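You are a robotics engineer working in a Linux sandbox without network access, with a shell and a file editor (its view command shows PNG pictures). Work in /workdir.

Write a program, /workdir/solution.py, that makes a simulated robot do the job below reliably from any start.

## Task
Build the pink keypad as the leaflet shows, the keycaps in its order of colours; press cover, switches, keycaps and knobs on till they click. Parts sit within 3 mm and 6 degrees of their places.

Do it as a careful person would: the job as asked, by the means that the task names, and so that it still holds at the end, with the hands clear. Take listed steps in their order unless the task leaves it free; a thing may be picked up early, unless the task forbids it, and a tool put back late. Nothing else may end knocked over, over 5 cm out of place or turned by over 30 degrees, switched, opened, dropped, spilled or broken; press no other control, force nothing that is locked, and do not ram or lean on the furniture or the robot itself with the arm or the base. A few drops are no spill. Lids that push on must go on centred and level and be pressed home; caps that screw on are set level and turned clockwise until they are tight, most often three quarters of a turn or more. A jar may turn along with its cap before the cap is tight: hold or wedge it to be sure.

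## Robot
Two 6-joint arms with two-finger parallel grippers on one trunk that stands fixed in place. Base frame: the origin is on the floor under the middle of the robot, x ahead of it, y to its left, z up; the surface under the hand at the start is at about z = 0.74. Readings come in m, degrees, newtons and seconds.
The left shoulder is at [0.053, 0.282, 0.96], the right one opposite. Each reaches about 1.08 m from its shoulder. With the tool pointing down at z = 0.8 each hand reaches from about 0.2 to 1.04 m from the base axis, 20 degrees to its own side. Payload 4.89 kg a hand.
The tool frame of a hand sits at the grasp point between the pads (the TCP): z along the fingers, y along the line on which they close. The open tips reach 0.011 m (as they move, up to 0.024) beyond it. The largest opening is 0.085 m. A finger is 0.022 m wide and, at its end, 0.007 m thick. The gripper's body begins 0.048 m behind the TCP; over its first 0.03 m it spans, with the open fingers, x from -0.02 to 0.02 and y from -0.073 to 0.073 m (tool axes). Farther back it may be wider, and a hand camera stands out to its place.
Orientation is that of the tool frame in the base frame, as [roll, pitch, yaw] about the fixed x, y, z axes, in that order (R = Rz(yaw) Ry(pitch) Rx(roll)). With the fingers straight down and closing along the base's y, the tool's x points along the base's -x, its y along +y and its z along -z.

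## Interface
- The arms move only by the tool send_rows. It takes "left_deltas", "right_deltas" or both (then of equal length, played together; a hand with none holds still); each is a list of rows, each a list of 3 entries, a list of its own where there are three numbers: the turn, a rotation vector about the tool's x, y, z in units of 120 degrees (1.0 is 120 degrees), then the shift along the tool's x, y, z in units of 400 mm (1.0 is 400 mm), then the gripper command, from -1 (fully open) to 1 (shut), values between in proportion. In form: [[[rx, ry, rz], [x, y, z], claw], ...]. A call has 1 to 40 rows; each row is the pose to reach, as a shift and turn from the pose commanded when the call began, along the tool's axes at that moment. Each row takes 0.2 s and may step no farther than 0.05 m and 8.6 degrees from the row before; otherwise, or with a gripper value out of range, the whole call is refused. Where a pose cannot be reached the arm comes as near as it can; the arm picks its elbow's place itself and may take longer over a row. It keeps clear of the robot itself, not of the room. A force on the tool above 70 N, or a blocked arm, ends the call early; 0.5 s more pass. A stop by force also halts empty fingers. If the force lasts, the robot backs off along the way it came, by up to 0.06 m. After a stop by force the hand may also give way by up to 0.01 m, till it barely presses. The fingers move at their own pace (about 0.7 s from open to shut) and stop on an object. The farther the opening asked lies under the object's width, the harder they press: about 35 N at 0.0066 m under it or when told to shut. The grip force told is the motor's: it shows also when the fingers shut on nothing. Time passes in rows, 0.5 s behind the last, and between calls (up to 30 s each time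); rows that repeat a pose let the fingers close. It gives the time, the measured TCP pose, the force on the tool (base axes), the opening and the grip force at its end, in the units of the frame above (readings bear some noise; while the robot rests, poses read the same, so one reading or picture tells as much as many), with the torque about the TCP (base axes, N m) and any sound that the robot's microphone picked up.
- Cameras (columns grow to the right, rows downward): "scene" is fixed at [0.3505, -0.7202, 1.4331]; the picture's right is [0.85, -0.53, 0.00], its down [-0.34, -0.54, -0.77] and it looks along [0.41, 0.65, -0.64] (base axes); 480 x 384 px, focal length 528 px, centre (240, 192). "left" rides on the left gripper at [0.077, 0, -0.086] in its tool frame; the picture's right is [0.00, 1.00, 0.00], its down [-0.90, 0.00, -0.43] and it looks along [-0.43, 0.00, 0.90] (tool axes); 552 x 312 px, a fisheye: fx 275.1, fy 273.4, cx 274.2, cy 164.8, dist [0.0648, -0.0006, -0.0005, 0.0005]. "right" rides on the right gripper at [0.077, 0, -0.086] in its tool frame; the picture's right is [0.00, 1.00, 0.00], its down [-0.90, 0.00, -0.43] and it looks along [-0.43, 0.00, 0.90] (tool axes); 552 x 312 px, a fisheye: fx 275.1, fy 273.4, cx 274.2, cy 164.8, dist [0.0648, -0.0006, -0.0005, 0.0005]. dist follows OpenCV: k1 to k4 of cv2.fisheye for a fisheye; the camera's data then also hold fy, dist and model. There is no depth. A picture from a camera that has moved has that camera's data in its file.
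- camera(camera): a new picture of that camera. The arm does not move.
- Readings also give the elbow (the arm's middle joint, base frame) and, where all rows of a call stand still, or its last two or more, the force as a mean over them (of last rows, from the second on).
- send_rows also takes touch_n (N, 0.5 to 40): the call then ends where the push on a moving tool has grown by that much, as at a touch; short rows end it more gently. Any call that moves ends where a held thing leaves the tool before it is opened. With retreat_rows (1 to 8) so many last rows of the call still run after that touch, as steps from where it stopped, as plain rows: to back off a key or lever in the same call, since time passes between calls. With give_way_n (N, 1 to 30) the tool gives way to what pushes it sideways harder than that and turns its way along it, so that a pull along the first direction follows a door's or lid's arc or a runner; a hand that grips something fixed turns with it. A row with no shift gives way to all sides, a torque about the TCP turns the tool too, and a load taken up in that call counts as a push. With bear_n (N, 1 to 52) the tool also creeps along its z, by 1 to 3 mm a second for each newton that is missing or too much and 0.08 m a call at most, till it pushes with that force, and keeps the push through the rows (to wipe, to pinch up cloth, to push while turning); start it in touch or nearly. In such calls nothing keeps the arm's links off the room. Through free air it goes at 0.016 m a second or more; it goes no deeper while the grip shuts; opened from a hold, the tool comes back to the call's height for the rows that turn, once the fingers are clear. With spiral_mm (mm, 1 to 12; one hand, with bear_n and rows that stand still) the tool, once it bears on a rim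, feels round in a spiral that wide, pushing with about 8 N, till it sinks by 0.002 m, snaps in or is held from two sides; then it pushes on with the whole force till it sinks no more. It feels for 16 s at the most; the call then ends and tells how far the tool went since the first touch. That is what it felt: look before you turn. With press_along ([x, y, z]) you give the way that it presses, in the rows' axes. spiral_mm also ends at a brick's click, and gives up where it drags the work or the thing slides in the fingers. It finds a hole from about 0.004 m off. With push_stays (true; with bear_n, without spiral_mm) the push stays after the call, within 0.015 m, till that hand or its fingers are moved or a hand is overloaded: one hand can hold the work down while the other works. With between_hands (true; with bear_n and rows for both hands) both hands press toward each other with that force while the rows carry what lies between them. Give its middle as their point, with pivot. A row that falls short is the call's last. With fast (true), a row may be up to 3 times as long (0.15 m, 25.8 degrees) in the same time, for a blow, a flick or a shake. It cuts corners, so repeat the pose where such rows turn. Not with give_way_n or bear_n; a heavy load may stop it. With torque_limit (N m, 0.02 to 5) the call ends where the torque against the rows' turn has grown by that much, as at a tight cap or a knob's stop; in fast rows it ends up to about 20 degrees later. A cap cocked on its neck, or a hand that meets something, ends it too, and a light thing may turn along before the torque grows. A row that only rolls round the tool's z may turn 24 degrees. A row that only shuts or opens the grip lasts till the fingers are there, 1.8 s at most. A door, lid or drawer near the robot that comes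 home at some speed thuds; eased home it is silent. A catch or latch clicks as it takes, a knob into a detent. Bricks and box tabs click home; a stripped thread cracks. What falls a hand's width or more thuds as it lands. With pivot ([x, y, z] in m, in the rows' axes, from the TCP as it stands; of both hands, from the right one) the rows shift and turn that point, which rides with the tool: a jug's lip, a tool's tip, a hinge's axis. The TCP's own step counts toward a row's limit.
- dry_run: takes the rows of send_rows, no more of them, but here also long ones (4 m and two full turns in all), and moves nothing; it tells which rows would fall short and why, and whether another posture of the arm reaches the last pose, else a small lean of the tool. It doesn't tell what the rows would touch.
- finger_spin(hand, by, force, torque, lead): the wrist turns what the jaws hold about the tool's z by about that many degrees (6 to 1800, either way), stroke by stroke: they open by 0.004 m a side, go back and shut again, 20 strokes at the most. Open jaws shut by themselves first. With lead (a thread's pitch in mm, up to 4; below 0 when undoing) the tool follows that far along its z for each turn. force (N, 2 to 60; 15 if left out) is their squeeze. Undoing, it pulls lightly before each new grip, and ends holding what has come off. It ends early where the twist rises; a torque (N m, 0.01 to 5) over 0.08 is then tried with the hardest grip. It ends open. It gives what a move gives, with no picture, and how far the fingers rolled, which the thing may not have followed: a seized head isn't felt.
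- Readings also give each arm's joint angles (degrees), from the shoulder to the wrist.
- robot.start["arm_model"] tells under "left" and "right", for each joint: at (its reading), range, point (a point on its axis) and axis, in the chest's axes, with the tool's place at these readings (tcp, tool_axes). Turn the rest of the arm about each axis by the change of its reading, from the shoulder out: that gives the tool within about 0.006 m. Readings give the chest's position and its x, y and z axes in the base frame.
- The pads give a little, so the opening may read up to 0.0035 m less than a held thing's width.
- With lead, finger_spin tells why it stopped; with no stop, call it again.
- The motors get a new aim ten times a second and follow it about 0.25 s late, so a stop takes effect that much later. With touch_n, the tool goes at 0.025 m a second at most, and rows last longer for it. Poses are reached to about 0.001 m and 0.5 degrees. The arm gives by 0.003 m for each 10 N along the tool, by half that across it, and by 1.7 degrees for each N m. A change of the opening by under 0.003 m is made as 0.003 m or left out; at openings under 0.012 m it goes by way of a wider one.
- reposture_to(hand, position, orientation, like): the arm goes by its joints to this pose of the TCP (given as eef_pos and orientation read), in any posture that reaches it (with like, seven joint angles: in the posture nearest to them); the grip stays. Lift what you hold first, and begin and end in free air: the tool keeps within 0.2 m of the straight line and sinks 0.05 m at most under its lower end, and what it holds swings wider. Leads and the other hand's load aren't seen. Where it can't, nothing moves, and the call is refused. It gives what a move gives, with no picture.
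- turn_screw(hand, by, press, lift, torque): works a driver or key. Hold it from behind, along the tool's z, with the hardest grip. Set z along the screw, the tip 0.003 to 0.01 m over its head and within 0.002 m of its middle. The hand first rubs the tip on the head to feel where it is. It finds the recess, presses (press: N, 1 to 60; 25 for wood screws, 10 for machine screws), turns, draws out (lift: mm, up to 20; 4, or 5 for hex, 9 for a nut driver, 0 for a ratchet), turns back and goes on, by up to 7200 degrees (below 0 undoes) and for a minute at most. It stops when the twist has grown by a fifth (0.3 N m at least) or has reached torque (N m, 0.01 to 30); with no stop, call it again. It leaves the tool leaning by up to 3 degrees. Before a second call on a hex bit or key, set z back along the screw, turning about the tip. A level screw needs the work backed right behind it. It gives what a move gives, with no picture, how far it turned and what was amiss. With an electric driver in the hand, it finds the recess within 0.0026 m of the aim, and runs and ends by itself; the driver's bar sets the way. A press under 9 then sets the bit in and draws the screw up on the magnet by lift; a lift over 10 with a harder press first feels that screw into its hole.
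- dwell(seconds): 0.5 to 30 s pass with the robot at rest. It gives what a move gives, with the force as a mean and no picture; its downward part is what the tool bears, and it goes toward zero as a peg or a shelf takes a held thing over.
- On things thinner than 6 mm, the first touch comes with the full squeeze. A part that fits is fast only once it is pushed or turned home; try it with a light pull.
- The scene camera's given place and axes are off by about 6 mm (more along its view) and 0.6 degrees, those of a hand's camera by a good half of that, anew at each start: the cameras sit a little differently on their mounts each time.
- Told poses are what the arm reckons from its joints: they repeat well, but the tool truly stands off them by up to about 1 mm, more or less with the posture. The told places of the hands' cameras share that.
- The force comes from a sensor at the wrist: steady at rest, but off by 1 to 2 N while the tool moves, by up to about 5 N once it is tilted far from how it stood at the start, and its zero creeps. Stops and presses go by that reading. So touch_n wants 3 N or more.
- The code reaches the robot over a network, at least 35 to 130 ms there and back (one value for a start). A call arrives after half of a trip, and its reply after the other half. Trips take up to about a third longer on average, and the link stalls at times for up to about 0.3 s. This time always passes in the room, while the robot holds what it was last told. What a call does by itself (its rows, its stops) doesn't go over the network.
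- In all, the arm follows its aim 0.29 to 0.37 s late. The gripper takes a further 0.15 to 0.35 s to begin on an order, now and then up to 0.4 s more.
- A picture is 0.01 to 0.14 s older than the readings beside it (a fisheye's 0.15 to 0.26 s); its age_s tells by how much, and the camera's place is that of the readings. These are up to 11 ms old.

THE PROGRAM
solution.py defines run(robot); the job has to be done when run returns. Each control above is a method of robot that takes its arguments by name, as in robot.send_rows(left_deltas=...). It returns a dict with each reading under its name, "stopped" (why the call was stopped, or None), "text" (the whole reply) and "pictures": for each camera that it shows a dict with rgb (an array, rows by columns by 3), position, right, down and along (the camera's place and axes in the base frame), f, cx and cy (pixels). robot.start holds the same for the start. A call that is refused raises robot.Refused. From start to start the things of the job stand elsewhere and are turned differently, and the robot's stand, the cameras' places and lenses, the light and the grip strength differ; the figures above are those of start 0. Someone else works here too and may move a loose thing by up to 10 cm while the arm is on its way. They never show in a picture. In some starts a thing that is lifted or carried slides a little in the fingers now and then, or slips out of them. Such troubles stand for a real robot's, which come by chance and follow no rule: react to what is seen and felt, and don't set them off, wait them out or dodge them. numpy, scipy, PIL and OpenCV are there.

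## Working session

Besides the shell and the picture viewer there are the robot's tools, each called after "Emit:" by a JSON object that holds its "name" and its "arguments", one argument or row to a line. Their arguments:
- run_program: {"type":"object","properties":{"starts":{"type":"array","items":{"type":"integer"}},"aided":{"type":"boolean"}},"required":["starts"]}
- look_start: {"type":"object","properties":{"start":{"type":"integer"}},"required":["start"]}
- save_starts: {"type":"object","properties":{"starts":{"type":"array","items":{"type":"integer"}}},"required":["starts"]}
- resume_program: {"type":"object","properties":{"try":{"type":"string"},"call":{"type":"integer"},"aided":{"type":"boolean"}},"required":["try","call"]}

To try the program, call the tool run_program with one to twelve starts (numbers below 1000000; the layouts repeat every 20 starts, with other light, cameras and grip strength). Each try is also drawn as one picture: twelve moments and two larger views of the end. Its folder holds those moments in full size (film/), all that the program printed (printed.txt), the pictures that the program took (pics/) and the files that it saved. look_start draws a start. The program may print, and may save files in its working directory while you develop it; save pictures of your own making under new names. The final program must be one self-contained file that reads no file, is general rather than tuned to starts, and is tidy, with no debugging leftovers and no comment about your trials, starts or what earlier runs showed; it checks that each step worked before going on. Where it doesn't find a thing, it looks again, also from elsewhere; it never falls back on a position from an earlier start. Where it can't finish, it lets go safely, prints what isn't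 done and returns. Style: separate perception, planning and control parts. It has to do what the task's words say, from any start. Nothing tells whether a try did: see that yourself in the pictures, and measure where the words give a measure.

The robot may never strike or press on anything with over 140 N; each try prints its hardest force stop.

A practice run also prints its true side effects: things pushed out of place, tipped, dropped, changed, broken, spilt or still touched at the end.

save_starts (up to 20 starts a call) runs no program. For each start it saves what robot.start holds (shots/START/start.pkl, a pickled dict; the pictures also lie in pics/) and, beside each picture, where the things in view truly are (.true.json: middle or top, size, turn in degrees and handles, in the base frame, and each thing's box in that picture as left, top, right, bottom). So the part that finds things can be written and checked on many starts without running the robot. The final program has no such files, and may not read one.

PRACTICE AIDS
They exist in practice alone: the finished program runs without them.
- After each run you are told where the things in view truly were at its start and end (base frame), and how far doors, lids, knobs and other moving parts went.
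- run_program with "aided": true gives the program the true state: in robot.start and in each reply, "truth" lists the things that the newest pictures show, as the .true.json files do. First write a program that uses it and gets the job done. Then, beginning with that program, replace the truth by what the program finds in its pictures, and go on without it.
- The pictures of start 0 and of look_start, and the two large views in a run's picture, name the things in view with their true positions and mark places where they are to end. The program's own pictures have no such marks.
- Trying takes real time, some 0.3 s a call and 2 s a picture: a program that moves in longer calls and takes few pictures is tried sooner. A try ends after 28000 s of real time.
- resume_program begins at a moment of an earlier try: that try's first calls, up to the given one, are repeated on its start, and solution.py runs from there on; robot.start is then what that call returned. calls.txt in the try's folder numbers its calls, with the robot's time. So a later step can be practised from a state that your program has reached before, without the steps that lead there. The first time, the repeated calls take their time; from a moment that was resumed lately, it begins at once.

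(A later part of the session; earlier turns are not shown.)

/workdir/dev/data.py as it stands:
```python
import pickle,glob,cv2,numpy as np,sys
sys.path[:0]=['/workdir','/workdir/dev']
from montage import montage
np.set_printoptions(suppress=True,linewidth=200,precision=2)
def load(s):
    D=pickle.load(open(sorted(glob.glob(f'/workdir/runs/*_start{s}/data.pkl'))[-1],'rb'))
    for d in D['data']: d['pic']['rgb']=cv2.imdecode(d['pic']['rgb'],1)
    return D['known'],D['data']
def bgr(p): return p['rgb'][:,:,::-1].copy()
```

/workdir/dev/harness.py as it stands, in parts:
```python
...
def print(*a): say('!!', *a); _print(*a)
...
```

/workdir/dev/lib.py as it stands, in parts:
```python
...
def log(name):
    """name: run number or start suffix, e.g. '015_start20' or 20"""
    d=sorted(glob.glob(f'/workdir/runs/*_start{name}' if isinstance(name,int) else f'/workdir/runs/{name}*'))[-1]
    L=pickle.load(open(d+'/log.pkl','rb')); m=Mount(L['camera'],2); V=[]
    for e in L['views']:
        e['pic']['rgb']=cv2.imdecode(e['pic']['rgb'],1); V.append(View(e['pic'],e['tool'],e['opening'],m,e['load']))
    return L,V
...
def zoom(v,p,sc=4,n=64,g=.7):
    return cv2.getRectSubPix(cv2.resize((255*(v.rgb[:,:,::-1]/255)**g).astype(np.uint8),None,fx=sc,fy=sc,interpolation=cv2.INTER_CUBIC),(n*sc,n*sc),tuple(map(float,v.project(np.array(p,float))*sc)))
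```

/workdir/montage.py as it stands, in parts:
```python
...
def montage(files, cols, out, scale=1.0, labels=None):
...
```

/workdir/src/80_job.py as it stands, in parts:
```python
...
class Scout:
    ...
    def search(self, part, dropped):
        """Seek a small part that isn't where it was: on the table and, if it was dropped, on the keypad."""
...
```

```bash
cd /workdir; cat dev/lib.py; cat dev/z4.py dev/z6.py dev/z3.py dev/ed.py; python3 dev/rep.py 027 | cut -c1-900
```

```text
import glob,types,sys
sys.path[:0]=['/workdir/dev','/workdir']
def source(): return ''.join(open(f).read() for f in sorted(glob.glob('/workdir/src/*.py')))
exec(compile(source(),'solution','exec'))
from data import load,bgr,montage,pickle
def told_tool(pic):
    R=np.array([pic['right'],pic['down'],pic['along']]).T; U,_,V=np.linalg.svd(R)
    return pose(np.array(pic['position'])*1e3,U@V)@inv(CAMERA_DRAWN)
def mkview(d,mount,mode='told'):
    t=told_tool(d['pic']); e=pose(d['pose'][0]*1e3,d['pose'][1])
    return View(d['pic'],{'told':t,'eef':e,'mix':pose(place(e),t[:3,:3])}[mode],d['w']*1e3,mount)
def mount_of(s):
    C=pickle.load(open('/workdir/dev/cal.pkl','rb'))[s].copy(); C[:3,3]*=1e3
    return Mount(CAMERA_DRAWN@C,2)
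def overlay(v,edges,frame,sc=2,held=False,crop=None):
    im=cv2.resize(v.rgb[:,:,::-1],None,fx=sc,fy=sc,interpolation=cv2.INTER_CUBIC)
    P,px,n=visible_edges(v,edges,frame,v.clear(not held))
    for u in px: cv2.circle(im,tuple(np.round(((u+.5)*sc-.5)*8).astype(int)),7,(0,0,255),-1,cv2.LINE_AA,3)
    if crop: im=cv2.getRectSubPix(im,(crop[0]*sc,crop[1]*sc),tuple(map(float,v.project(place(frame)+[0,0,8])*sc)))
    return im
PAL=np.array([(0,0,0),(90,130,80),(255,255,255),(70,70,70),(60,60,255),(200,0,150),(160,40,0),(220,220,0),(0,255,0),(0,230,255),(0,110,190)],np.uint8)
def log(name):
    """name: run number or start suffix, e.g. '015_start20' or 20"""
    d=sorted(glob.glob(f'/workdir/runs/*_start{name}' if isinstance(name,int) else f'/workdir/runs/{name}*'))[-1]
    L=pickle.load(open(d+'/log.pkl','rb')); m=Mount(L['camera'],2); V=[]
    for e in L['views']:
        e['pic']['rgb']=cv2.imdecode(e['pic']['rgb'],1); V.append(View(e['pic'],e['tool'],e['opening'],m,e['load']))
    return L,V
def rel(a,b):
    d=inv(a)@b; return np.r_[place(d),rotation_vector(d)]
def zoom(v,p,sc=4,n=64,g=.7):
    return cv2.getRectSubPix(cv2.resize((255*(v.rgb[:,:,::-1]/255)**g).astype(np.uint8),None,fx=sc,fy=sc,interpolation=cv2.INTER_CUBIC),(n*sc,n*sc),tuple(map(float,v.project(np.array(p,float))*sc)))
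from lib import *
import time,os
PARTS={p.name:p for p in [SWITCH,BATTERY,KNOB,BOARD,COVER,*KEYCAPS.values()]}
def part_of(n): return PARTS.get(n) or PARTS.get(n.split()[-1])
def things(E):
    T={}
    for e in E:
        for t in e['truth'] or []: T[t['name'],tuple(t['centre'])]=t
    return list(T.values())
for d in sorted(glob.glob('/workdir/runs/'+sys.argv[1]+'*')):
    n=os.path.basename(d); L,V=log(n); E=L['views']; idx=[i for i,e in enumerate(E) if 'survey' in e['tag']]
    S=[idx[k:k+9] for k in range(0,len(idx),9)]; first=[V[i] for i in S[0]]; T0=things([E[i] for i in S[0]]); out=[]
    for s in S[1:]:
        vs=[V[i] for i in s]; T=things([E[i] for i in s]); K=E[s[0]]['keypad']
        if K is None or len(s)<9: continue
        same=lambda a,b:a['name']==b['name'] and norm(np.subtract(a['centre'],b['centre']))<.004
        emptied=[(part_of(a['name']),flat(*np.array(a['centre'])*1e3,a['yaw'])) for a in T0 if part_of(a['name']) and not any(same(a,b) for b in T)]
        new=[b for b in T if part_of(b['name']) and not part_of(b['name']).long and not any(same(a,b) for a in T0) and not on_keypad(K,pose(np.array(b['centre'])*1e3))]
        ter=Terrain(vs,L['table'])
        for p in {part_of(b['name']) for b in new}|{SWITCH,KNOB}:
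            t0=time.time(); r=[(.11,w) for w in strays(vs,first,emptied,p,ter) if not on_keypad(K,w)]
            mine=[np.array(b['centre'])*1e3 for b in new if part_of(b['name']) is p]
            txt=' '.join(('*' if any(norm(m[:2]-w[:2,3])<9 for m in mine) else '')+"o"+('^' if w[2,3]>745 else '') for q,w in r[:4])
            miss=[m for m in mine if not any(norm(m[:2]-w[:2,3])<9 for q,w in r)]
            if r or mine: out.append(f'v{s[0]} {p.name[:3]}({len(r)}) {txt}'+(f' MISS{miss}' if miss else ''))
        for v in vs: v.__dict__.pop('tones',0); v.__dict__.pop('smooth',0)
    print(n,' | '.join(out),'%.1fs'%(time.time()-t0))
# refit all logged examinations
from lib import *
import time,os
PARTS={p.name:p for p in [SWITCH,BATTERY,KNOB,*KEYCAPS.values()]}
for d in sorted(glob.glob('/workdir/runs/'+sys.argv[1]+'*')):
    n=os.path.basename(d); L,V=log(n); out=[]
    for f in L.get('fallen',[]):
        p=PARTS[f['part']]; vs=V[f['last']-f['n']:f['last']]; T=L['views'][f['last']-1]['truth'] or []
        if len(sys.argv)>2 and sys.argv[2] not in p.name: continue
        sp=f['spots']
        if not f['loose'] and np.ptp(sp[:,2])<1: sp=np.vstack([sp,sp+[0,0,11]])
        r=fit_fallen(vs,p,sp,f['loose'],f['others']); m=apply(r.pose,p.middle)
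        T=[t for t in T if p.name in t['name']]; t=min(T,key=lambda t:norm(np.array(t['centre'])*1e3-m),default=None)
        e=norm(np.array(t['centre'])*1e3-m) if t else -1
        flip='F' if r.pose[:3,2]@f['pose'][:3,2]<-.7 and e<4 else ''
        out.append(f"{'K' if f['loose'] else 'T'}{f['last']-1}{p.name[:2]} {r.quality:.2f}"+(f" {tilt_of(r.pose):.0f}/{t['tilt']}{flip} e{e:.0f}" if 0<=e<8 else ' ?%.0f'%tilt_of(r.pose) if e<0 else ' -'))
        for v in vs: v.__dict__.pop('tones',0); v.__dict__.pop('smooth',0)
    print(n,' | '.join(out))
from lib import *
ims=[];lab=[]
for run,last in (('026_start21',52),('026_start21',62),('026_start22',52),('026_start22',101),('026_start21',482),('026_start21',487)):
    L,V=log(run); f=[f for f in L['fallen'] if f['last']==last+1][0]; P=f['pose']
    for v in V[last+1-f['n']:last+1]:
        c=apply(P,(0,0,5)); z=zoom(v,c,3,60); a,b=(v.project(apply(P,[(0,0,0),(0,0,22)]))-v.project(c))*3+90
        cv2.arrowedLine(z,tuple(b.astype(int)-((b-a)*.4).astype(int)),tuple(b.astype(int)),(0,0,255),1); ims.append(z); lab.append(f'{run[-2:]} v{last}')
montage(ims,8,'../viz/a.png',1,lab)
def sub(name,*pairs):
    import glob
    p=glob.glob(f'/workdir/src/{name}*')[0] if name[0].isdigit() else name
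    s=open(p).read()
    for a,b in zip(pairs[::2],pairs[1::2]):
        assert s.count(a)==1,(name,s.count(a),a)
        s=s.replace(a,b)
    open(p,'w').write(s)
def between(name,a,b,new):
    import glob
    p=glob.glob(f'/workdir/src/{name}*')[0]; s=open(p).read()
    i=s.index(a); j=s.index(b,i) if b else len(s)
    open(p,'w').write(s[:i]+new+s[j:])
027_start23 none(v21) 
  INJ(knob c57) S n2 [T.82 t180 true? v36] [T.35 t90 true? v40] [T.50 t90 true? v57] [T.75 t0 true? v62] 
  INJ(battery c172) S n5 [T.67 t0/e1 t0 v81] [T.66 t0/e1 t0 v85] rest(board 0.76 741 5) 
  INJ(board c254) S 
  INJ(cover c285) S 
  INJ(knob c314) S n18 [T.32 t180 true? v134] [T.34 t180 true? v138] [K.35 t108 true? v150] <c389 v154 met something> S n16 [T.33 t180 true? v167] [T.34 t180 true? v171] [K.34 t99 true? v183] [K.31 t96 true? v187] <c463 v187 met something> S n19 [T.35 t180 true? v200] [T.34 t180 true? v204] [K.36 t101 true? v216] [K.32 t104 true? v220] <c537 v220 met something> S n22 [T.35 t180 true? v233] [T.34 t180 true? v237] [K.33 t121 true? v249] [K.34 t95 true? v253] S n19 [T.31 t90 true? v274] [K.32 t90 true? v286] [K.32 t104 true? v290] [K.36 t111 true? v294] <c708 v294 met something> S n21 [T.31 t90 true? v307] [K.34 t117 true? v323] [K.34 t102 true? v327] <c782 v327 met something> S n16 S n15 [K.37 t28/e136 t0 v373] [K.37 t22/e86 t0 v377] [K.44 t1/e26 t0 v381] <c902 v381 did not close on it> S n17 [K.37 t21/e129 t0 v406] [K.38 t6/e70 t0 v410] [K.34 t90/e27 t0 v414] <c979 v414 did not close on i
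  INJ(board c1062) S rest(cover 0.76 741 1) <c1087 v460 met something> S none(v470) 
  INJ(knob c1118) S n23 [T.42 t90 true? v485] [T.40 t90 true? v493] [K.44 t102 true? v497] [K.48 t98 true? v501] [K.37 t49 true? v505] [T.74 t0 true? v510] rest(board 0.71 756 5) 
  INJ(board c1219) S <c1244 v523 met something> S 
  INJ(knob c1273) S n28 [T.41 t90 true? v547] [T.34 t90 true? v551] [T.90 t180 true? v555] [K.34 t50 true? v559] [K.35 t105 true? v563] [K.35 t95 true? v567] [T.48 t90 true? v573] [T.75 t0 true? v578] S n27 S n24 [K.52 t13/e148 t0 v624] [K.55 t31/e84 t0 v628] [K.45 t0/e26 t0 v632] <c1506 v632 battery: did not close on it> S n26 [K.53 t18/e147 t0 v657] [K.51 t9/e61 t0 v661] [K.48 t36/e15 t0 v665] none(v666) S n22 S n26 [K.55 t30/e148 t0 v712] [K.49 t7/e78 t0 v716] [K.47 t5/e13 t0 v720] <c1702 v720 battery: did not close on it> S n26 [K.48 t0/e80 t0 v745] [K.48 t10/e10 t0 v749] [K.48 t1/e11 t0 v753] <c1779 v753 battery: did not close on it> S n24 [K.50 t25/e130 t0 v778] [K.51 t5/e39 t0 v782] [K.46 t2/e10 t0 v786] <c1854 v786 battery: met something> S n23 [K.53 t20/e108 t0 v811] [K.47 t9/e40 t0 v815] [K.47 t0/e11 t0 v819] [T.39 t90/e303 t0 v827] [T.42 t90/e572 t0 v835] <c1981 v835 battery: 
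 try: _run(robot)
 ~~~~^^^^^^^
 File "solution.py", line 1714, in run
 builder.finish()
 ~~~~~~~~~~~~~~^^
 File "solution.py", line 1700, in finish
 self.set_down()
 ~~~~~~~~~~~~~^^
 File "solution.py", line 1490, in set_down
 self.terrain.note(self.look_from(lookout(tool, self.terrain, arm.load)))
 ~~~~~~~~~~~~~~^^^^^^^^^^^^^^^^^^^^^^^^^^^^^^^^^^^^^^^
 File "solution.py", line 1283, in look_from
 self.travel(tool)
 ~~~~~~~~~~~^^^^^^
 File "solution.py", line 1277, in travel
 self.arm.follow(route(self.arm.aim, goal, self.terrain, self.arm.load), rest)
 ~~~~~^^^^^^^^^^^^^^^^^^^^^^^^^^^^^^^^^^^^^^^^^^^^^^^^^
 File "solution.py", line 996, in route
 poses = [tool for a, b in zip(corners, corners[1:]) if not np.allclose(a, b, atol=1e-3) for tool in line(a, b)]
 ~~~~^^^^^^
 File "solution.py", line 983, in line
 swing, way = rotation_vector(inv(first) @ last), place(goal) - place(start)
 ~~~~~~~~~~~~~~~^^^^^^^^^^^^^^^^^^^
 File "solution.py", line 62, in rotation_vector
 return Rotation.from_matrix(frame[:3, :3]).as_rotvec(degrees=True)
 ~~~~~~~~~~~~~~~~~~~~^^^^^^^^^^^^^^^
 File "scipy/spatial/transform/_rotation.pyx", line 1159, in scipy.spatial.transform._rotation.Rotation.from_matrix
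 u, s, vh = gufunc(a, signature=signature)
 ~~~~~~^^^^^^^^^^^^^^^^^^^^^^^^
 raise LinAlgError("SVD did not converge")
 numpy.linalg.LinAlgError: SVD did not converge
 
 <c2529 v1075 END done 1 real 2327>
027_start24 
  INJ(knob c55) S n2 [T.38 t90 true? v35] [T.73 t0 true? v52] 
  INJ(battery c139) S n8 [T.65 t0/e3 t0 v75] rest(board 0.74 738 2) 
  INJ(board c222) S 
  INJ(cover c251) S 
  INJ(knob c281) S n22 [T.34 t180 true? v124] [T.40 t180 true? v128] [T.32 t90 true? v132] [K.49 t2 true? v144] [T.45 t90 true? v149] [T.73 t0 true? v154] S n16 S n17 [K.33 t64/e149 t0 v200] [K.37 t5/e110 t0 v204] [K.42 t0/e31 t0 v208] <c512 v208 did not close on it> S n19 [K.33 t90/e73 t0 v237] [K.43 t36/e29 t0 v241] <c589 v241 did not close on it> S n16 [K.32 t90/e83 t0 v270] [K.42 t3/e29 t0 v274] <c667 v274 did not close on it> S n18 [K.31 t88/e91 t0 v303] [K.39 t90/e34 t0 v307] <c744 v307 did not close on it> S n23 [K.37 t14/e13 t0 v340] <c819 v340 met something> S n19 [K.32 t12/e18 t0 v373] <c896 v373 did not close on it> 
  INJ(board c907) S 
  INJ(cover c937) S 
  INJ(knob c967) S n30 [T.57 t90 true? v410] [T.61 t90 true? v414] [T.37 t180 true? v418] [K.33 t70 true? v422] [K.34 t28 true? v426] [K.40 t173 true? v430] 
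  DROP(c1045) <c1045 v430 it slipped out of the fingers> S n37 [T.57 t90 true? v443] [T.43 t180 true? v447] [T.47 t90 true? v451] [K.32 t75 true? v455] [K.31 t27 true? v459] [K.42 t164 true? v463] [T.72 t0 true? v468] rest(board 0.77 754 12) 
  INJ(board c1148) S rest(cover 0.80 748 17) <c1174 v481 met something> S 
  INJ(knob c1204) S n31 [T.33 t90 true? v505] [T.48 t90 true? v509] [T.52 t90 true? v513] [K.62 t166 true? v517] [K.37 t95 true? v521] [T.45 t90 true? v530] [T.72 t0 true? v535] S n29 [T.42 t90/e193 t180 v552] [T.64 t0/e1 t180 v556] none(v557) S n28 [T.42 t90/e195 t180 v574] [T.63 t0/e2 t180 v578] [K.46 t1/e170 t180 v582] [K.52 t0/e166 t180 v586] none(v591) <c1435 v591 Stopped because no battery was found. Not done: battery, board, cover, switch, switch, > <c1445 v591 END done 0 real 1363>
027_start33 
  INJ(knob c56) S n5 [T.74 t180 true? v35] [T.50 t90 true? v59] [T.73 t0 true? v64] none(v67) S n5 [T.66 t0/e1 t0 v84] [T.67 t0/e1 t0 v88] 
  INJ(battery c227) S n3 [T.66 t0/e2 t0 v107] [T.66 t0/e1 t0 v111] rest(board 0.79 739 2) 
  DROP(c309) <c309 v125 it slipped out of the fingers> S 
  INJ(cover c339) S 
  INJ(knob c368) S n22 [T.52 t90 true? v160] [T.51 t90 true? v164] [T.82 t180 true? v168] [T.42 t90 true? v186] [T.73 t0 true? v192] 
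  INJ(battery c493) S n17 [T.45 t0/e5 t11 v207] [K.43 t38/e189 t11 v219] [K.56 t18/e1 t11 v227] <c569 v227 did not close on it> S n21 [T.49 t90/e8 t0 v248] [K.47 t45/e189 t0 v252] [K.60 t0/e2 t0 v260] <c646 v260 did not close on it> S n18 [T.49 t90/e10 t0 v281] [K.42 t4/e193 t0 v285] [K.60 t6/e2 t0 v293] <c722 v293 did not close on it> S n19 [T.53 t0/e4 t0 v314] [K.45 t15/e200 t0 v318] [K.63 t15/e2 t0 v326] <c799 v326 did not close on it> S n23 [T.52 t0/e3 t0 v347] [K.45 t42/e204 t0 v351] [K.61 t5/e2 t0 v359] <c876 v359 did not close on it> 
  INJ(board c889) S rest(cover 0.80 748 11) <c914 v373 met something> S 
  INJ(knob c943) S n25 [T.55 t180 true? v397] [T.57 t90 true? v401] [T.57 t90 true? v405] [K.32 t106 true? v409] [T.57 t90 true? v422] [T.55 t90 true? v427] [T.55 t90 true? v432] [T.54 t90 true? v437] [T.53 t90 true? v442] <c1120 v443 it would not stand upright> S n26 [T.53 t180 true? v456] [T.53 t90 true? v460] [T.53 t90 true? v464] [K.31 t82 true? v468] [T.52 t90 true? v484] <c1224 v485 the arm fell short> <c1228 v486 the arm fell short> <c1232 v487 the arm fell short> <c1236 v488 the arm fell short> rest(board 0.85 753 7) 
  INJ(board c1246) S rest(cover 0.84 748 5) 
  INJ(cover c1276) S none(v511) <c1307 v513 did not close on it> S n26 [T.33 t90 true? v526] [T.53 t90 true? v530] [T.52 t90 true? v534] [K.39 t120 true? v538] [K.40 t102 true? v542] 
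  DROP(c1387) <c1387 v546 it slipped out of the fingers> S n39 [T.33 t90 true? v559] [T.53 t90 true? v567] [K.39 t118 true? v571] [K.39 t93 true? v575] 
  DROP(c1463) <c1463 v579 it slipped out of the fingers> S n33 [T.32 t90 true? v592] [T.38 t90 true? v595] [T.44 t90 true? v599] [K.36 t60 true? v603] [K.39 t98 true? v607] [T.45 t90 true? v619] [T.47 t90 true? v627] [T.45 t90 true? v635] [T.57 t90 true? v643] [T.54 t90 true? v648] <c1672 v652 it would not stand upright> S n37 [T.33 t90 true? v665] [T.55 t90 true? v669] [T.54 t90 true? v673] [K.35 t60 true? v677] [K.42 t110 true? v681] [T.56 t90 true? v690] [T.55 t90 true? v695] [T.54 t90 true? v700] 
  DROP(c1806) <c1806 v700 it slipped out of the fingers> S n49 [T.33 t90 true? v713] [K.38 t117 true? v721] [K.39 t103 true? v725] <c1872 v729 met something> S n34 [T.47 t90/e257 t180 v749] <c1915 v749 Stopped because the battery has fallen out of reach. Not done: battery, board, cover, s> <c1917 v749 END done 0 real 1763>
027_start35 
  INJ(knob c55) S n2 [T.53 t90 true? v35] [T.77 t0 true? v56] 
  INJ(battery c148) S n11 [T.64 t0/e1 t0 v75] [T.64 t0/e2 t0 v79] rest(board 0.67 739 2) 
  INJ(board c231) S rest(cover 0.80 740 10) <c257 v104 met something> S 
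  INJ(knob c286) S n27 [T.35 t180 true? v128] [T.31 t90 true? v132] [T.76 t0 true? v136] S n21 <c407 v169 did not close on it> S n21 [T.44 t90/e108 t0 v182] <c484 v202 did not close on it> S n25 [T.32 t90/e143 t0 v223] <c563 v235 did not close on it> S n28 [T.32 t90/e143 t0 v252] [K.31 t10/e21 t0 v268] <c643 v269 the arm fell short> <c645 v269 the arm fell short> <c647 v269 the arm fell short> rest(board 0.69 740 2) 
  INJ(board c657) S 
  INJ(cover c687) S 
  INJ(knob c716) S n36 [T.56 t90 true? v306] [T.56 t90 true? v310] [T.53 t90 true? v314] [K.44 t99 true? v322] [K.46 t115 true? v326] <c790 v326 met something> S n34 [T.55 t90 true? v339] [T.55 t90 true? v343] [T.53 t90 true? v347] [K.47 t126 true? v355] [K.42 t0 true? v359] [T.58 t90 true? v367] [T.52 t90 true? v375] [T.53 t90 true? v380] [T.60 t90 true? v388] [T.57 t90 true? v393] <c988 v394 it would not stand upright> S n42 [T.51 t90 true? v407] [T.42 t90 true? v411] [T.58 t90 true? v415] [K.42 t93 true? v423] [K.39 t90 true? v427] [T.53 t90 true? v432] [T.58 t90 true? v440] [T.58 t90 true? v445] [T.54 t90 true? v453] [T.52 t90 true? v458] <c1188 v462 it would not stand upright> S n44 [T.42 t90 true? v475] [T.52 t90 true? v479] [T.33 t90 true? v483] [K.45 t84 true? v491] [K.45 t2 true? v495] [T.49 t90 true? v500] [T.75 t0 true? v506] rest(board 0.76 739 3) 
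  INJ(board c1312) S rest(cover 0.59 740 2) <c1339 v519 did not close on it> S 
  INJ(knob c1368) S n36 [T.42 t90 true? v543] [T.81 t180 true? v547] [T.36 t90 true? v551] [T.47 t90 true? v569] [T.77 t0 true? v574] laid(0.75 1.0) ba| rest(board 0.63 769 25) none(v583) rest(board 0.51 749 3) none(v584) S rest(board 0.65 751 1) <c1545 v599 board: met something> S rest(board 0.64 782 23) none(v609) S rest(board 0.63 764 23) <c1595 v621 board: did not close on it> S rest(board 0.55 754 7) laid(0.56 0.6) bo| <c1649 v641 END done 2 real 1549>
```

```bash
cd /workdir; ls runs | tr '\n' ' '; echo; python3 - <<'P'
import glob,re,pickle
for d in sorted(glob.glob('runs/*')):
    try: T=open(d+'/trace.txt').read().split('\n')
    except: continue
    n=sum('install' in l and '===' in l for l in T)
    out=[]
    for i,l in enumerate(T):
        if 'left the tool' in l:
            prev=[x for x in T[max(0,i-8):i] if 'in_fingers' in x or 'measure_keypad' in x or 'settle' in x or 'rescue' in x]
            nxt=[x for x in T[i:i+3] if '!!' in x]
            out.append((l.split(']')[0][1:], re.search(r'z (\S+)',l).group(1), prev[-1].split(']')[0][1:].split()[0]+prev[-1].split(']')[1].split()[0][:7] if prev else '', nxt[0].split('!!')[1][:14] if nxt else ''))
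    if n or out: print(d[5:],n,out)
P
python3 - <<'P'
import pickle,glob
s=pickle.load(open(sorted(glob.glob('/workdir/shots/*/start.pkl'))[0],'rb'))
for j in s['arm_model']['right']['joints'] if 'joints' in s['arm_model']['right'] else s['arm_model']['right'].items(): print(j)
P
```

```text
002_start0 003_start0 004_start0 005_start0 006_start0 007_start0 008_start0 009_start0 010_start0 011_start20 011_start21 012_start22 012_start23 012_start24 012_start25 012_start26 012_start27 012_start28 012_start29 012_start30 013_start31 013_start32 013_start33 013_start34 013_start35 013_start36 013_start37 013_start38 013_start39 014_start24 015_start20 016_start20 017_start20 018_start20 019_start20 020_start20 021_start20 022_start20 023_start20 024_start21 024_start22 024_start23 024_start24 025_start20 025_start25 025_start26 025_start28 025_start29 025_start30 025_start31 025_start34 026_start21 026_start22 026_start27 026_start32 027_start23 027_start24 027_start33 027_start35 
023_start20 15 []
024_start21 8 [('386 c233 v65', '821.8', '378in_fing', ' switch: it sl')]
024_start22 2 [('200 c112 v37', '820.1', '193in_fing', ' cover: it sli')]
024_start23 17 []
024_start24 8 [('427 c253 v74', '822.5', '423in_fing', ' switch: it sl'), ('471 c284 v81', '822.4', '470in_fing', ' switch: it sl')]
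025_start20 4 []
025_start25 6 []
025_start26 6 []
025_start28 0 [('127 c83 v37', '821.6', '125in_fing', ' it slipped ou'), ('564 c388 v150', '822.8', '560in_fing', ' it slipped ou')]
025_start29 4 []
025_start31 4 []
025_start34 4 []
026_start21 17 [('389 c208 v70', '818.1', '383in_fing', ' yellow keycap'), ('621 c336 v107', '822.0', '618in_fing', ' switch: it sl'), ('1755 c950 v331', '818.7', '1752in_fing', ' white keycap:')]
026_start22 6 [('369 c206 v70', '818.5', '362in_fing', ' yellow keycap'), ('422 c238 v83', '815.8', '408rescue_', ' yellow keycap')]
026_start27 6 []
026_start32 8 [('555 c331 v105', '822.0', '554in_fing', ' switch: it sl'), ('833 c485 v162', '822.2', '831in_fing', ' switch: it sl')]
027_start23 1 []
027_start24 0 [('2013 c1045 v430', '820.7', '1996rescue_', ' it slipped ou')]
027_start33 0 [('598 c309 v125', '818.2', '595in_fing', ' it slipped ou'), ('2654 c1387 v546', '816.9', '2633rescue_', ' it slipped ou'), ('2807 c1463 v579', '821.1', '2797rescue_', ' it slipped ou'), ('3476 c1806 v700', '820.3', '3466rescue_', ' it slipped ou')]
027_start35 2 []
('at', [7.92, 0.41, 0.0, 106.79, 107.28, 90.07, 7.89])
('range', [[-170.0, 170.0], [-95.0, 112.0], [0.0, 0.0], [2.0, 164.0], [-66.0, 273.0], [-170.0, 170.0], [-175.0, 175.0]])
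('point', [[0.06, -0.42, 0.0], [0.041, -0.2833, 0.0], [0.041, -0.2833, 0.0], [0.0621, -0.4126, 0.425], [0.4329, -0.361, 0.309], [0.4154, -0.2352, 0.309], [0.5146, -0.2215, 0.2092]])
('axis', [[0.0, 0.0, 1.0], [-0.1379, 0.9905, 0.0], [0.0, 0.0, 0.0], [-0.1379, 0.9905, 0.0], [0.1379, -0.9905, 0.0], [-0.9905, -0.1379, -0.0013], [0.0015, -0.001, -1.0]])
('slides', [False, False, False, False, False, False, False])
('tcp', [0.5148, -0.2217, 0.0671])
('tool_axes', [[-1.0, -0.0006, -0.0015], [-0.0006, 1.0, -0.001], [0.0015, -0.001, -1.0]])
```

```bash
cd /workdir/dev; cat > z9.py <<'P'
from lib import *
ims=[];lab=[]
for run,last in (('027_start24',75),('027_start24',556),('027_start33',260),('027_start33',749)):
    L,V=log(run); f=[f for f in L['fallen'] if f['last']==last+1][0]; P=f['pose']
    T=[t for t in L['views'][last]['truth'] or [] if 'battery' in t['name']]
    c=np.array(T[0]['centre'])*1e3; print(run,last,T[0])
    for v in V[last+1-f['n']:last+2]:
        ims.append(zoom(v,c,2,130)); lab.append(f'{run[-2:]} v{last}')
montage(ims,5,'../viz/a.png',1,lab)
P
rm -f ../viz/a.png; python3 z9.py; grep -n "v55[5-8]\]" ../runs/027_start24/trace.txt | cut -c1-220;  grep -n "v6[4-9]\]" ../runs/027_start33/trace.txt | cut -c1-220
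```

```text
027_start24 75 {'name': 'keypad battery', 'centre': [0.814, 0.034, 0.745], 'size': [0.056, 0.018, 0.011], 'yaw': -58.0, 'tilt': 0, 'foot_top_z': [0.74, 0.751]}
027_start24 556 {'name': 'keypad battery', 'centre': [0.84, 0.028, 0.745], 'size': [0.056, 0.018, 0.011], 'yaw': -74.0, 'tilt': 180, 'foot_top_z': [0.74, 0.751]}
027_start33 260 {'name': 'keypad battery', 'centre': [0.649, -0.039, 0.759], 'size': [0.056, 0.018, 0.011], 'yaw': -173.0, 'tilt': 0, 'foot_top_z': [0.754, 0.765]}
027_start33 749 {'name': 'keypad battery', 'centre': [0.614, 0.13, 0.745], 'size': [0.056, 0.018, 0.011], 'yaw': -101.0, 'tilt': 180, 'foot_top_z': [0.74, 0.751]}
247:[2605 c1359 v556] fit_fallen T q0.64 t0 true e1 t180 at [840.59  28.72 745.86]
248:[2610 c1361 v557] close_estimate battery NONE at [839.56  27.53 740.44]
27:[317 c166 v64] fit_fallen T q0.73 t0 true? at [419.77 -48.14 747.07]
28:[324 c168 v65] close_estimate battery [ 604.69 -390.86  739.07] yaw 83.7 tilt 0.0 moved 1.4 true d[ 0.31 -0.14] foot 0.74 tilt 0
29:[324 c168 v65] best_grip yaw 84 lean 0 strain 0
30:[327 c171 v66] refit q 0.12 d [-1.01 -3.03 -0.02] r [ 0.    0.   -3.86]
31:[329 c173 v67] close_estimate battery NONE at [ 604.69 -390.86  739.07]
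```

View /workdir/viz/a.png

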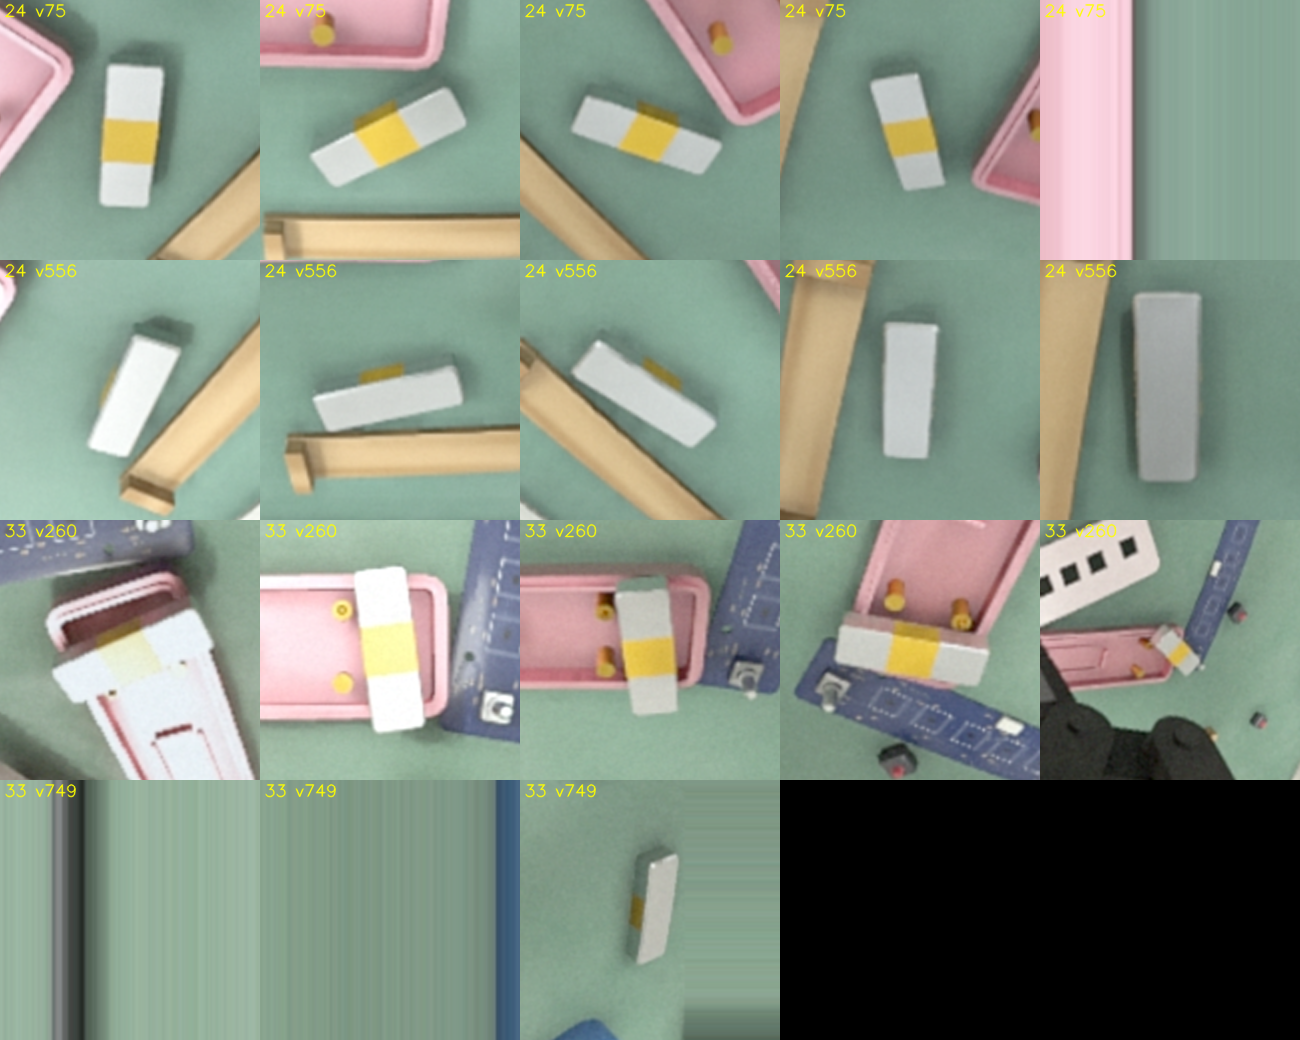

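```bash
cd /workdir; grep -E " v(227|260|293)\]" runs/027_start33/trace.txt | cut -c1-200; grep -E " v(10[0-4]|51[5-9]|59[5-9]|60[5-9]|61[89]|62[01])\]" runs/027_start35/trace.txt | cut -c1-190
```

```text
[1081 c565 v227] fit_fallen K q0.56 t18 true e1 t11 at [653.71 -38.99 761.89]
[1081 c565 v227] rescue_grips w 53.4 heading 7 lean 0 righting (8, np.float64(14.9537082272804)) mid [-0.    0.   16.31]
[1089 c567 v227]    send {'touch_n': 5} z 778.7 err [ 0.38  0.24 -0.5 ] F [0.2, -0.6, 0.2] w 66.3 
[1093 c569 v227] !! the fingers did not close on it
[1237 c642 v260] fit_fallen K q0.60 t0 true e2 t0 at [649.23 -40.12 761.02]
[1237 c642 v260] rescue_grips w 52.4 heading 53 lean 0 righting (0, np.float64(0.0)) mid [ 0.    0.   16.49]
[1243 c644 v260]    send {'touch_n': 5} z 777.5 err [-0.1   0.23  0.01] F [-0.3, 0.0, 0.5] w 65.3 
[1248 c646 v260] !! the fingers did not close on it
[1391 c718 v293] fit_fallen K q0.60 t6 true e2 t0 at [650.46 -35.7  760.28]
[1391 c718 v293] rescue_grips w 52.7 heading 99 lean 0 righting (6, np.float64(2.254320014690431)) mid [ 0.   -0.   16.45]
[1396 c720 v293]    send {'touch_n': 5} z 776.6 err [-0.06 -0.26  0.13] F [0.3, -0.2, 0.7] w 66.3 
[1399 c722 v293] !! the fingers did not close on it
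[473 c251 v102] survey 
[473 c251 v102] fit_resting cover q 0.80 z 740 tilt 10
[485 c253 v103] refit q 1.00 d [-0.66  0.86  0.43] r [-1.7   0.31 -0.12]
[485 c253 v103] close_estimate cover [578.6  -33.81 739.73] yaw 95.1 tilt 0.2 moved 1.1 true d[ 0.4  -0.19] foot 0.74 tilt 0
[485 c253 v103] best_grip yaw -85 lean 0 strain 0
[488 c256 v104] refit q 0.99 d [ 0.03  0.13 -0.26] r [-0.08  0.17 -0.05]
[490 c257 v104]    send {'touch_n': 5} z 768.2 err [ 0.3   0.13 -5.39] F [-0.3, 0.1, 2.2] w 63.2 stop
[490 c257 v104] !! the fingers met something
[2575 c1331 v517] survey 
[2575 c1331 v517] fit_resting cover q 0.59 z 740 tilt 2
[2588 c1333 v518] refit q 0.68 d [ 0.68 -0.3  -0.21] r [-0.02  0.5  -0.22]
[2588 c1333 v518] close_estimate cover [ 545.41 -103.71  739.76] yaw 84.4 tilt 0.2 moved 0.7 true d[-0.41 -0.29] foot 0.74 tilt 0
[2588 c1333 v518] best_grip yaw 84 lean 0 strain 0
[2591 c1336 v519] refit q 0.76 d [-0.24  0.37 -0.02] r [ 0.18  0.17 -0.07]
[2593 c1337 v519]    send {'touch_n': 5} z 763.2 err [-0.38 -0.07 -0.37] F [0.7, -0.1, 2.8] w 63.6 
[2595 c1338 v519] TEXT [ 546.  -102.   776.7] 84.70000000000002 178.38755167467514 time: 2595.2 left_eef_pos: [0.399, 0.4998, 1.0504] left_orientation: [180.0, 0.1, -180.0] left_ft_force: [-
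[2595 c1338 v519]    send {} z 776.7 err [ -1.68  -0.29 -13.87] F [-8.3, 0.1, 33.4] w 33.1 
[2598 c1339 v519] TEXT [ 546.2 -102.1  777.6] 84.7 178.09737120431595 time: 2597.9 left_eef_pos: [0.3998, 0.4995, 1.0499] left_orientation: [180.0, 0.0, -180.0] left_ft_force: [-0.7, 0.9, 1.
[2598 c1339 v519]    send {} z 777.6 err [ -1.6   -0.5  -14.77] F [0.7, -0.1, 1.2] w 63.2 
[2598 c1339 v519] !! the fingers did not close on it
[2964 c1534 v595] refit q 0.68 d [-3.    5.46  2.74] r [-3.61 -1.12 -0.37]
[2966 c1536 v596] refit q 0.68 d [-0.85  0.22  3.21] r [4.8  0.3  0.04]
[2966 c1536 v596] close_estimate board [561.36 -27.03 745.31] yaw -94.1 tilt 10.4 moved 1.2 true d[-1.36 11.03] foot 0.751 tilt 0
[2966 c1536 v596] best_grip yaw -4 lean 0 strain 0
[2969 c1539 v597] refit q 0.59 d [-4.84 -3.64  4.06] r [-4.78 -0.9   0.08]
[2970 c1541 v598] refit q 0.65 d [-0.73 -3.23  2.21] r [3.74 0.44 0.22]
[2970 c1541 v598] close_estimate board [562.23 -30.29 743.21] yaw -93.8 tilt 14.1 moved 3.4 true d[-2.23 14.29] foot 0.751 tilt 0
[2970 c1541 v598] best_grip yaw -4 lean 0 strain 0
[2973 c1544 v599] refit q 0.65 d [-0.65  0.28  0.36] r [ 4.33 -0.78  0.14]
[2975 c1545 v599]    send {'touch_n': 5} z 784.7 err [ -3.61   0.24 -12.91] F [0.1, -0.2, 2.5] w 23.8 stop
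[2975 c1545 v599] !! board: the fingers met something
[2998 c1565 v608] survey 
[2998 c1565 v608] fit_resting board q 0.64 z 782 tilt 23
[3006 c1567 v609] refit q 0.37 d [-5.48 -4.12  6.08] r [-4.79  0.56  0.18]
[3006 c1567 v609] close_estimate board NONE at [558.62 -21.29 783.22]
[3027 c1585 v618] survey 
[3027 c1585 v618] fit_resting board q 0.63 z 764 tilt 23
[3034 c1587 v619] refit q 0.71 d [-4.68  1.24  4.22] r [-0.9   1.16  0.46]
[3034 c1587 v619] close_estimate board [561.32 -15.55 756.2 ] yaw -94.7 tilt 33.3 moved 2.0 true d[-1.32 -0.45] foot 0.751 tilt 0
[3034 c1587 v619] best_grip yaw -5 lean 0 strain 0
[3037 c1589 v620] refit q 0.72 d [-1.61 -1.15  1.34] r [-0.12 -0.1  -0.13]
[3037 c1589 v620] close_estimate board [561.83 -16.75 754.19] yaw -94.8 tilt 33.4 moved 1.3 true d[-1.83  0.75] foot 0.751 tilt 0
[3037 c1589 v620] best_grip yaw -5 lean 0 strain 0
[3040 c1592 v621] refit q 0.44 d [ 0.79 -0.19 -1.61] r [7.69 1.46 0.96]
[3042 c1593 v621]    send {'touch_n': 5} z 776.8 err [-0.09  0.11 -0.37] F [1.3, 1.5, 3.0] w 22.6 
[3045 c1595 v621] !! board: the fingers did not close on it
```

```bash
cd /workdir/dev; cat > z9.py <<'P'
from lib import *
ims=[];lab=[]
L,V=log('027_start35')
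for i in (103,104,518,519,596,609,619,621,634):
    ims.append(V[i].rgb[:,:,::-1]); lab.append(f'v{i}')
montage(ims,3,'../viz/a.png',.85,lab)
P
rm -f ../viz/a.png; python3 z9.py
```

```text
(no output)
```

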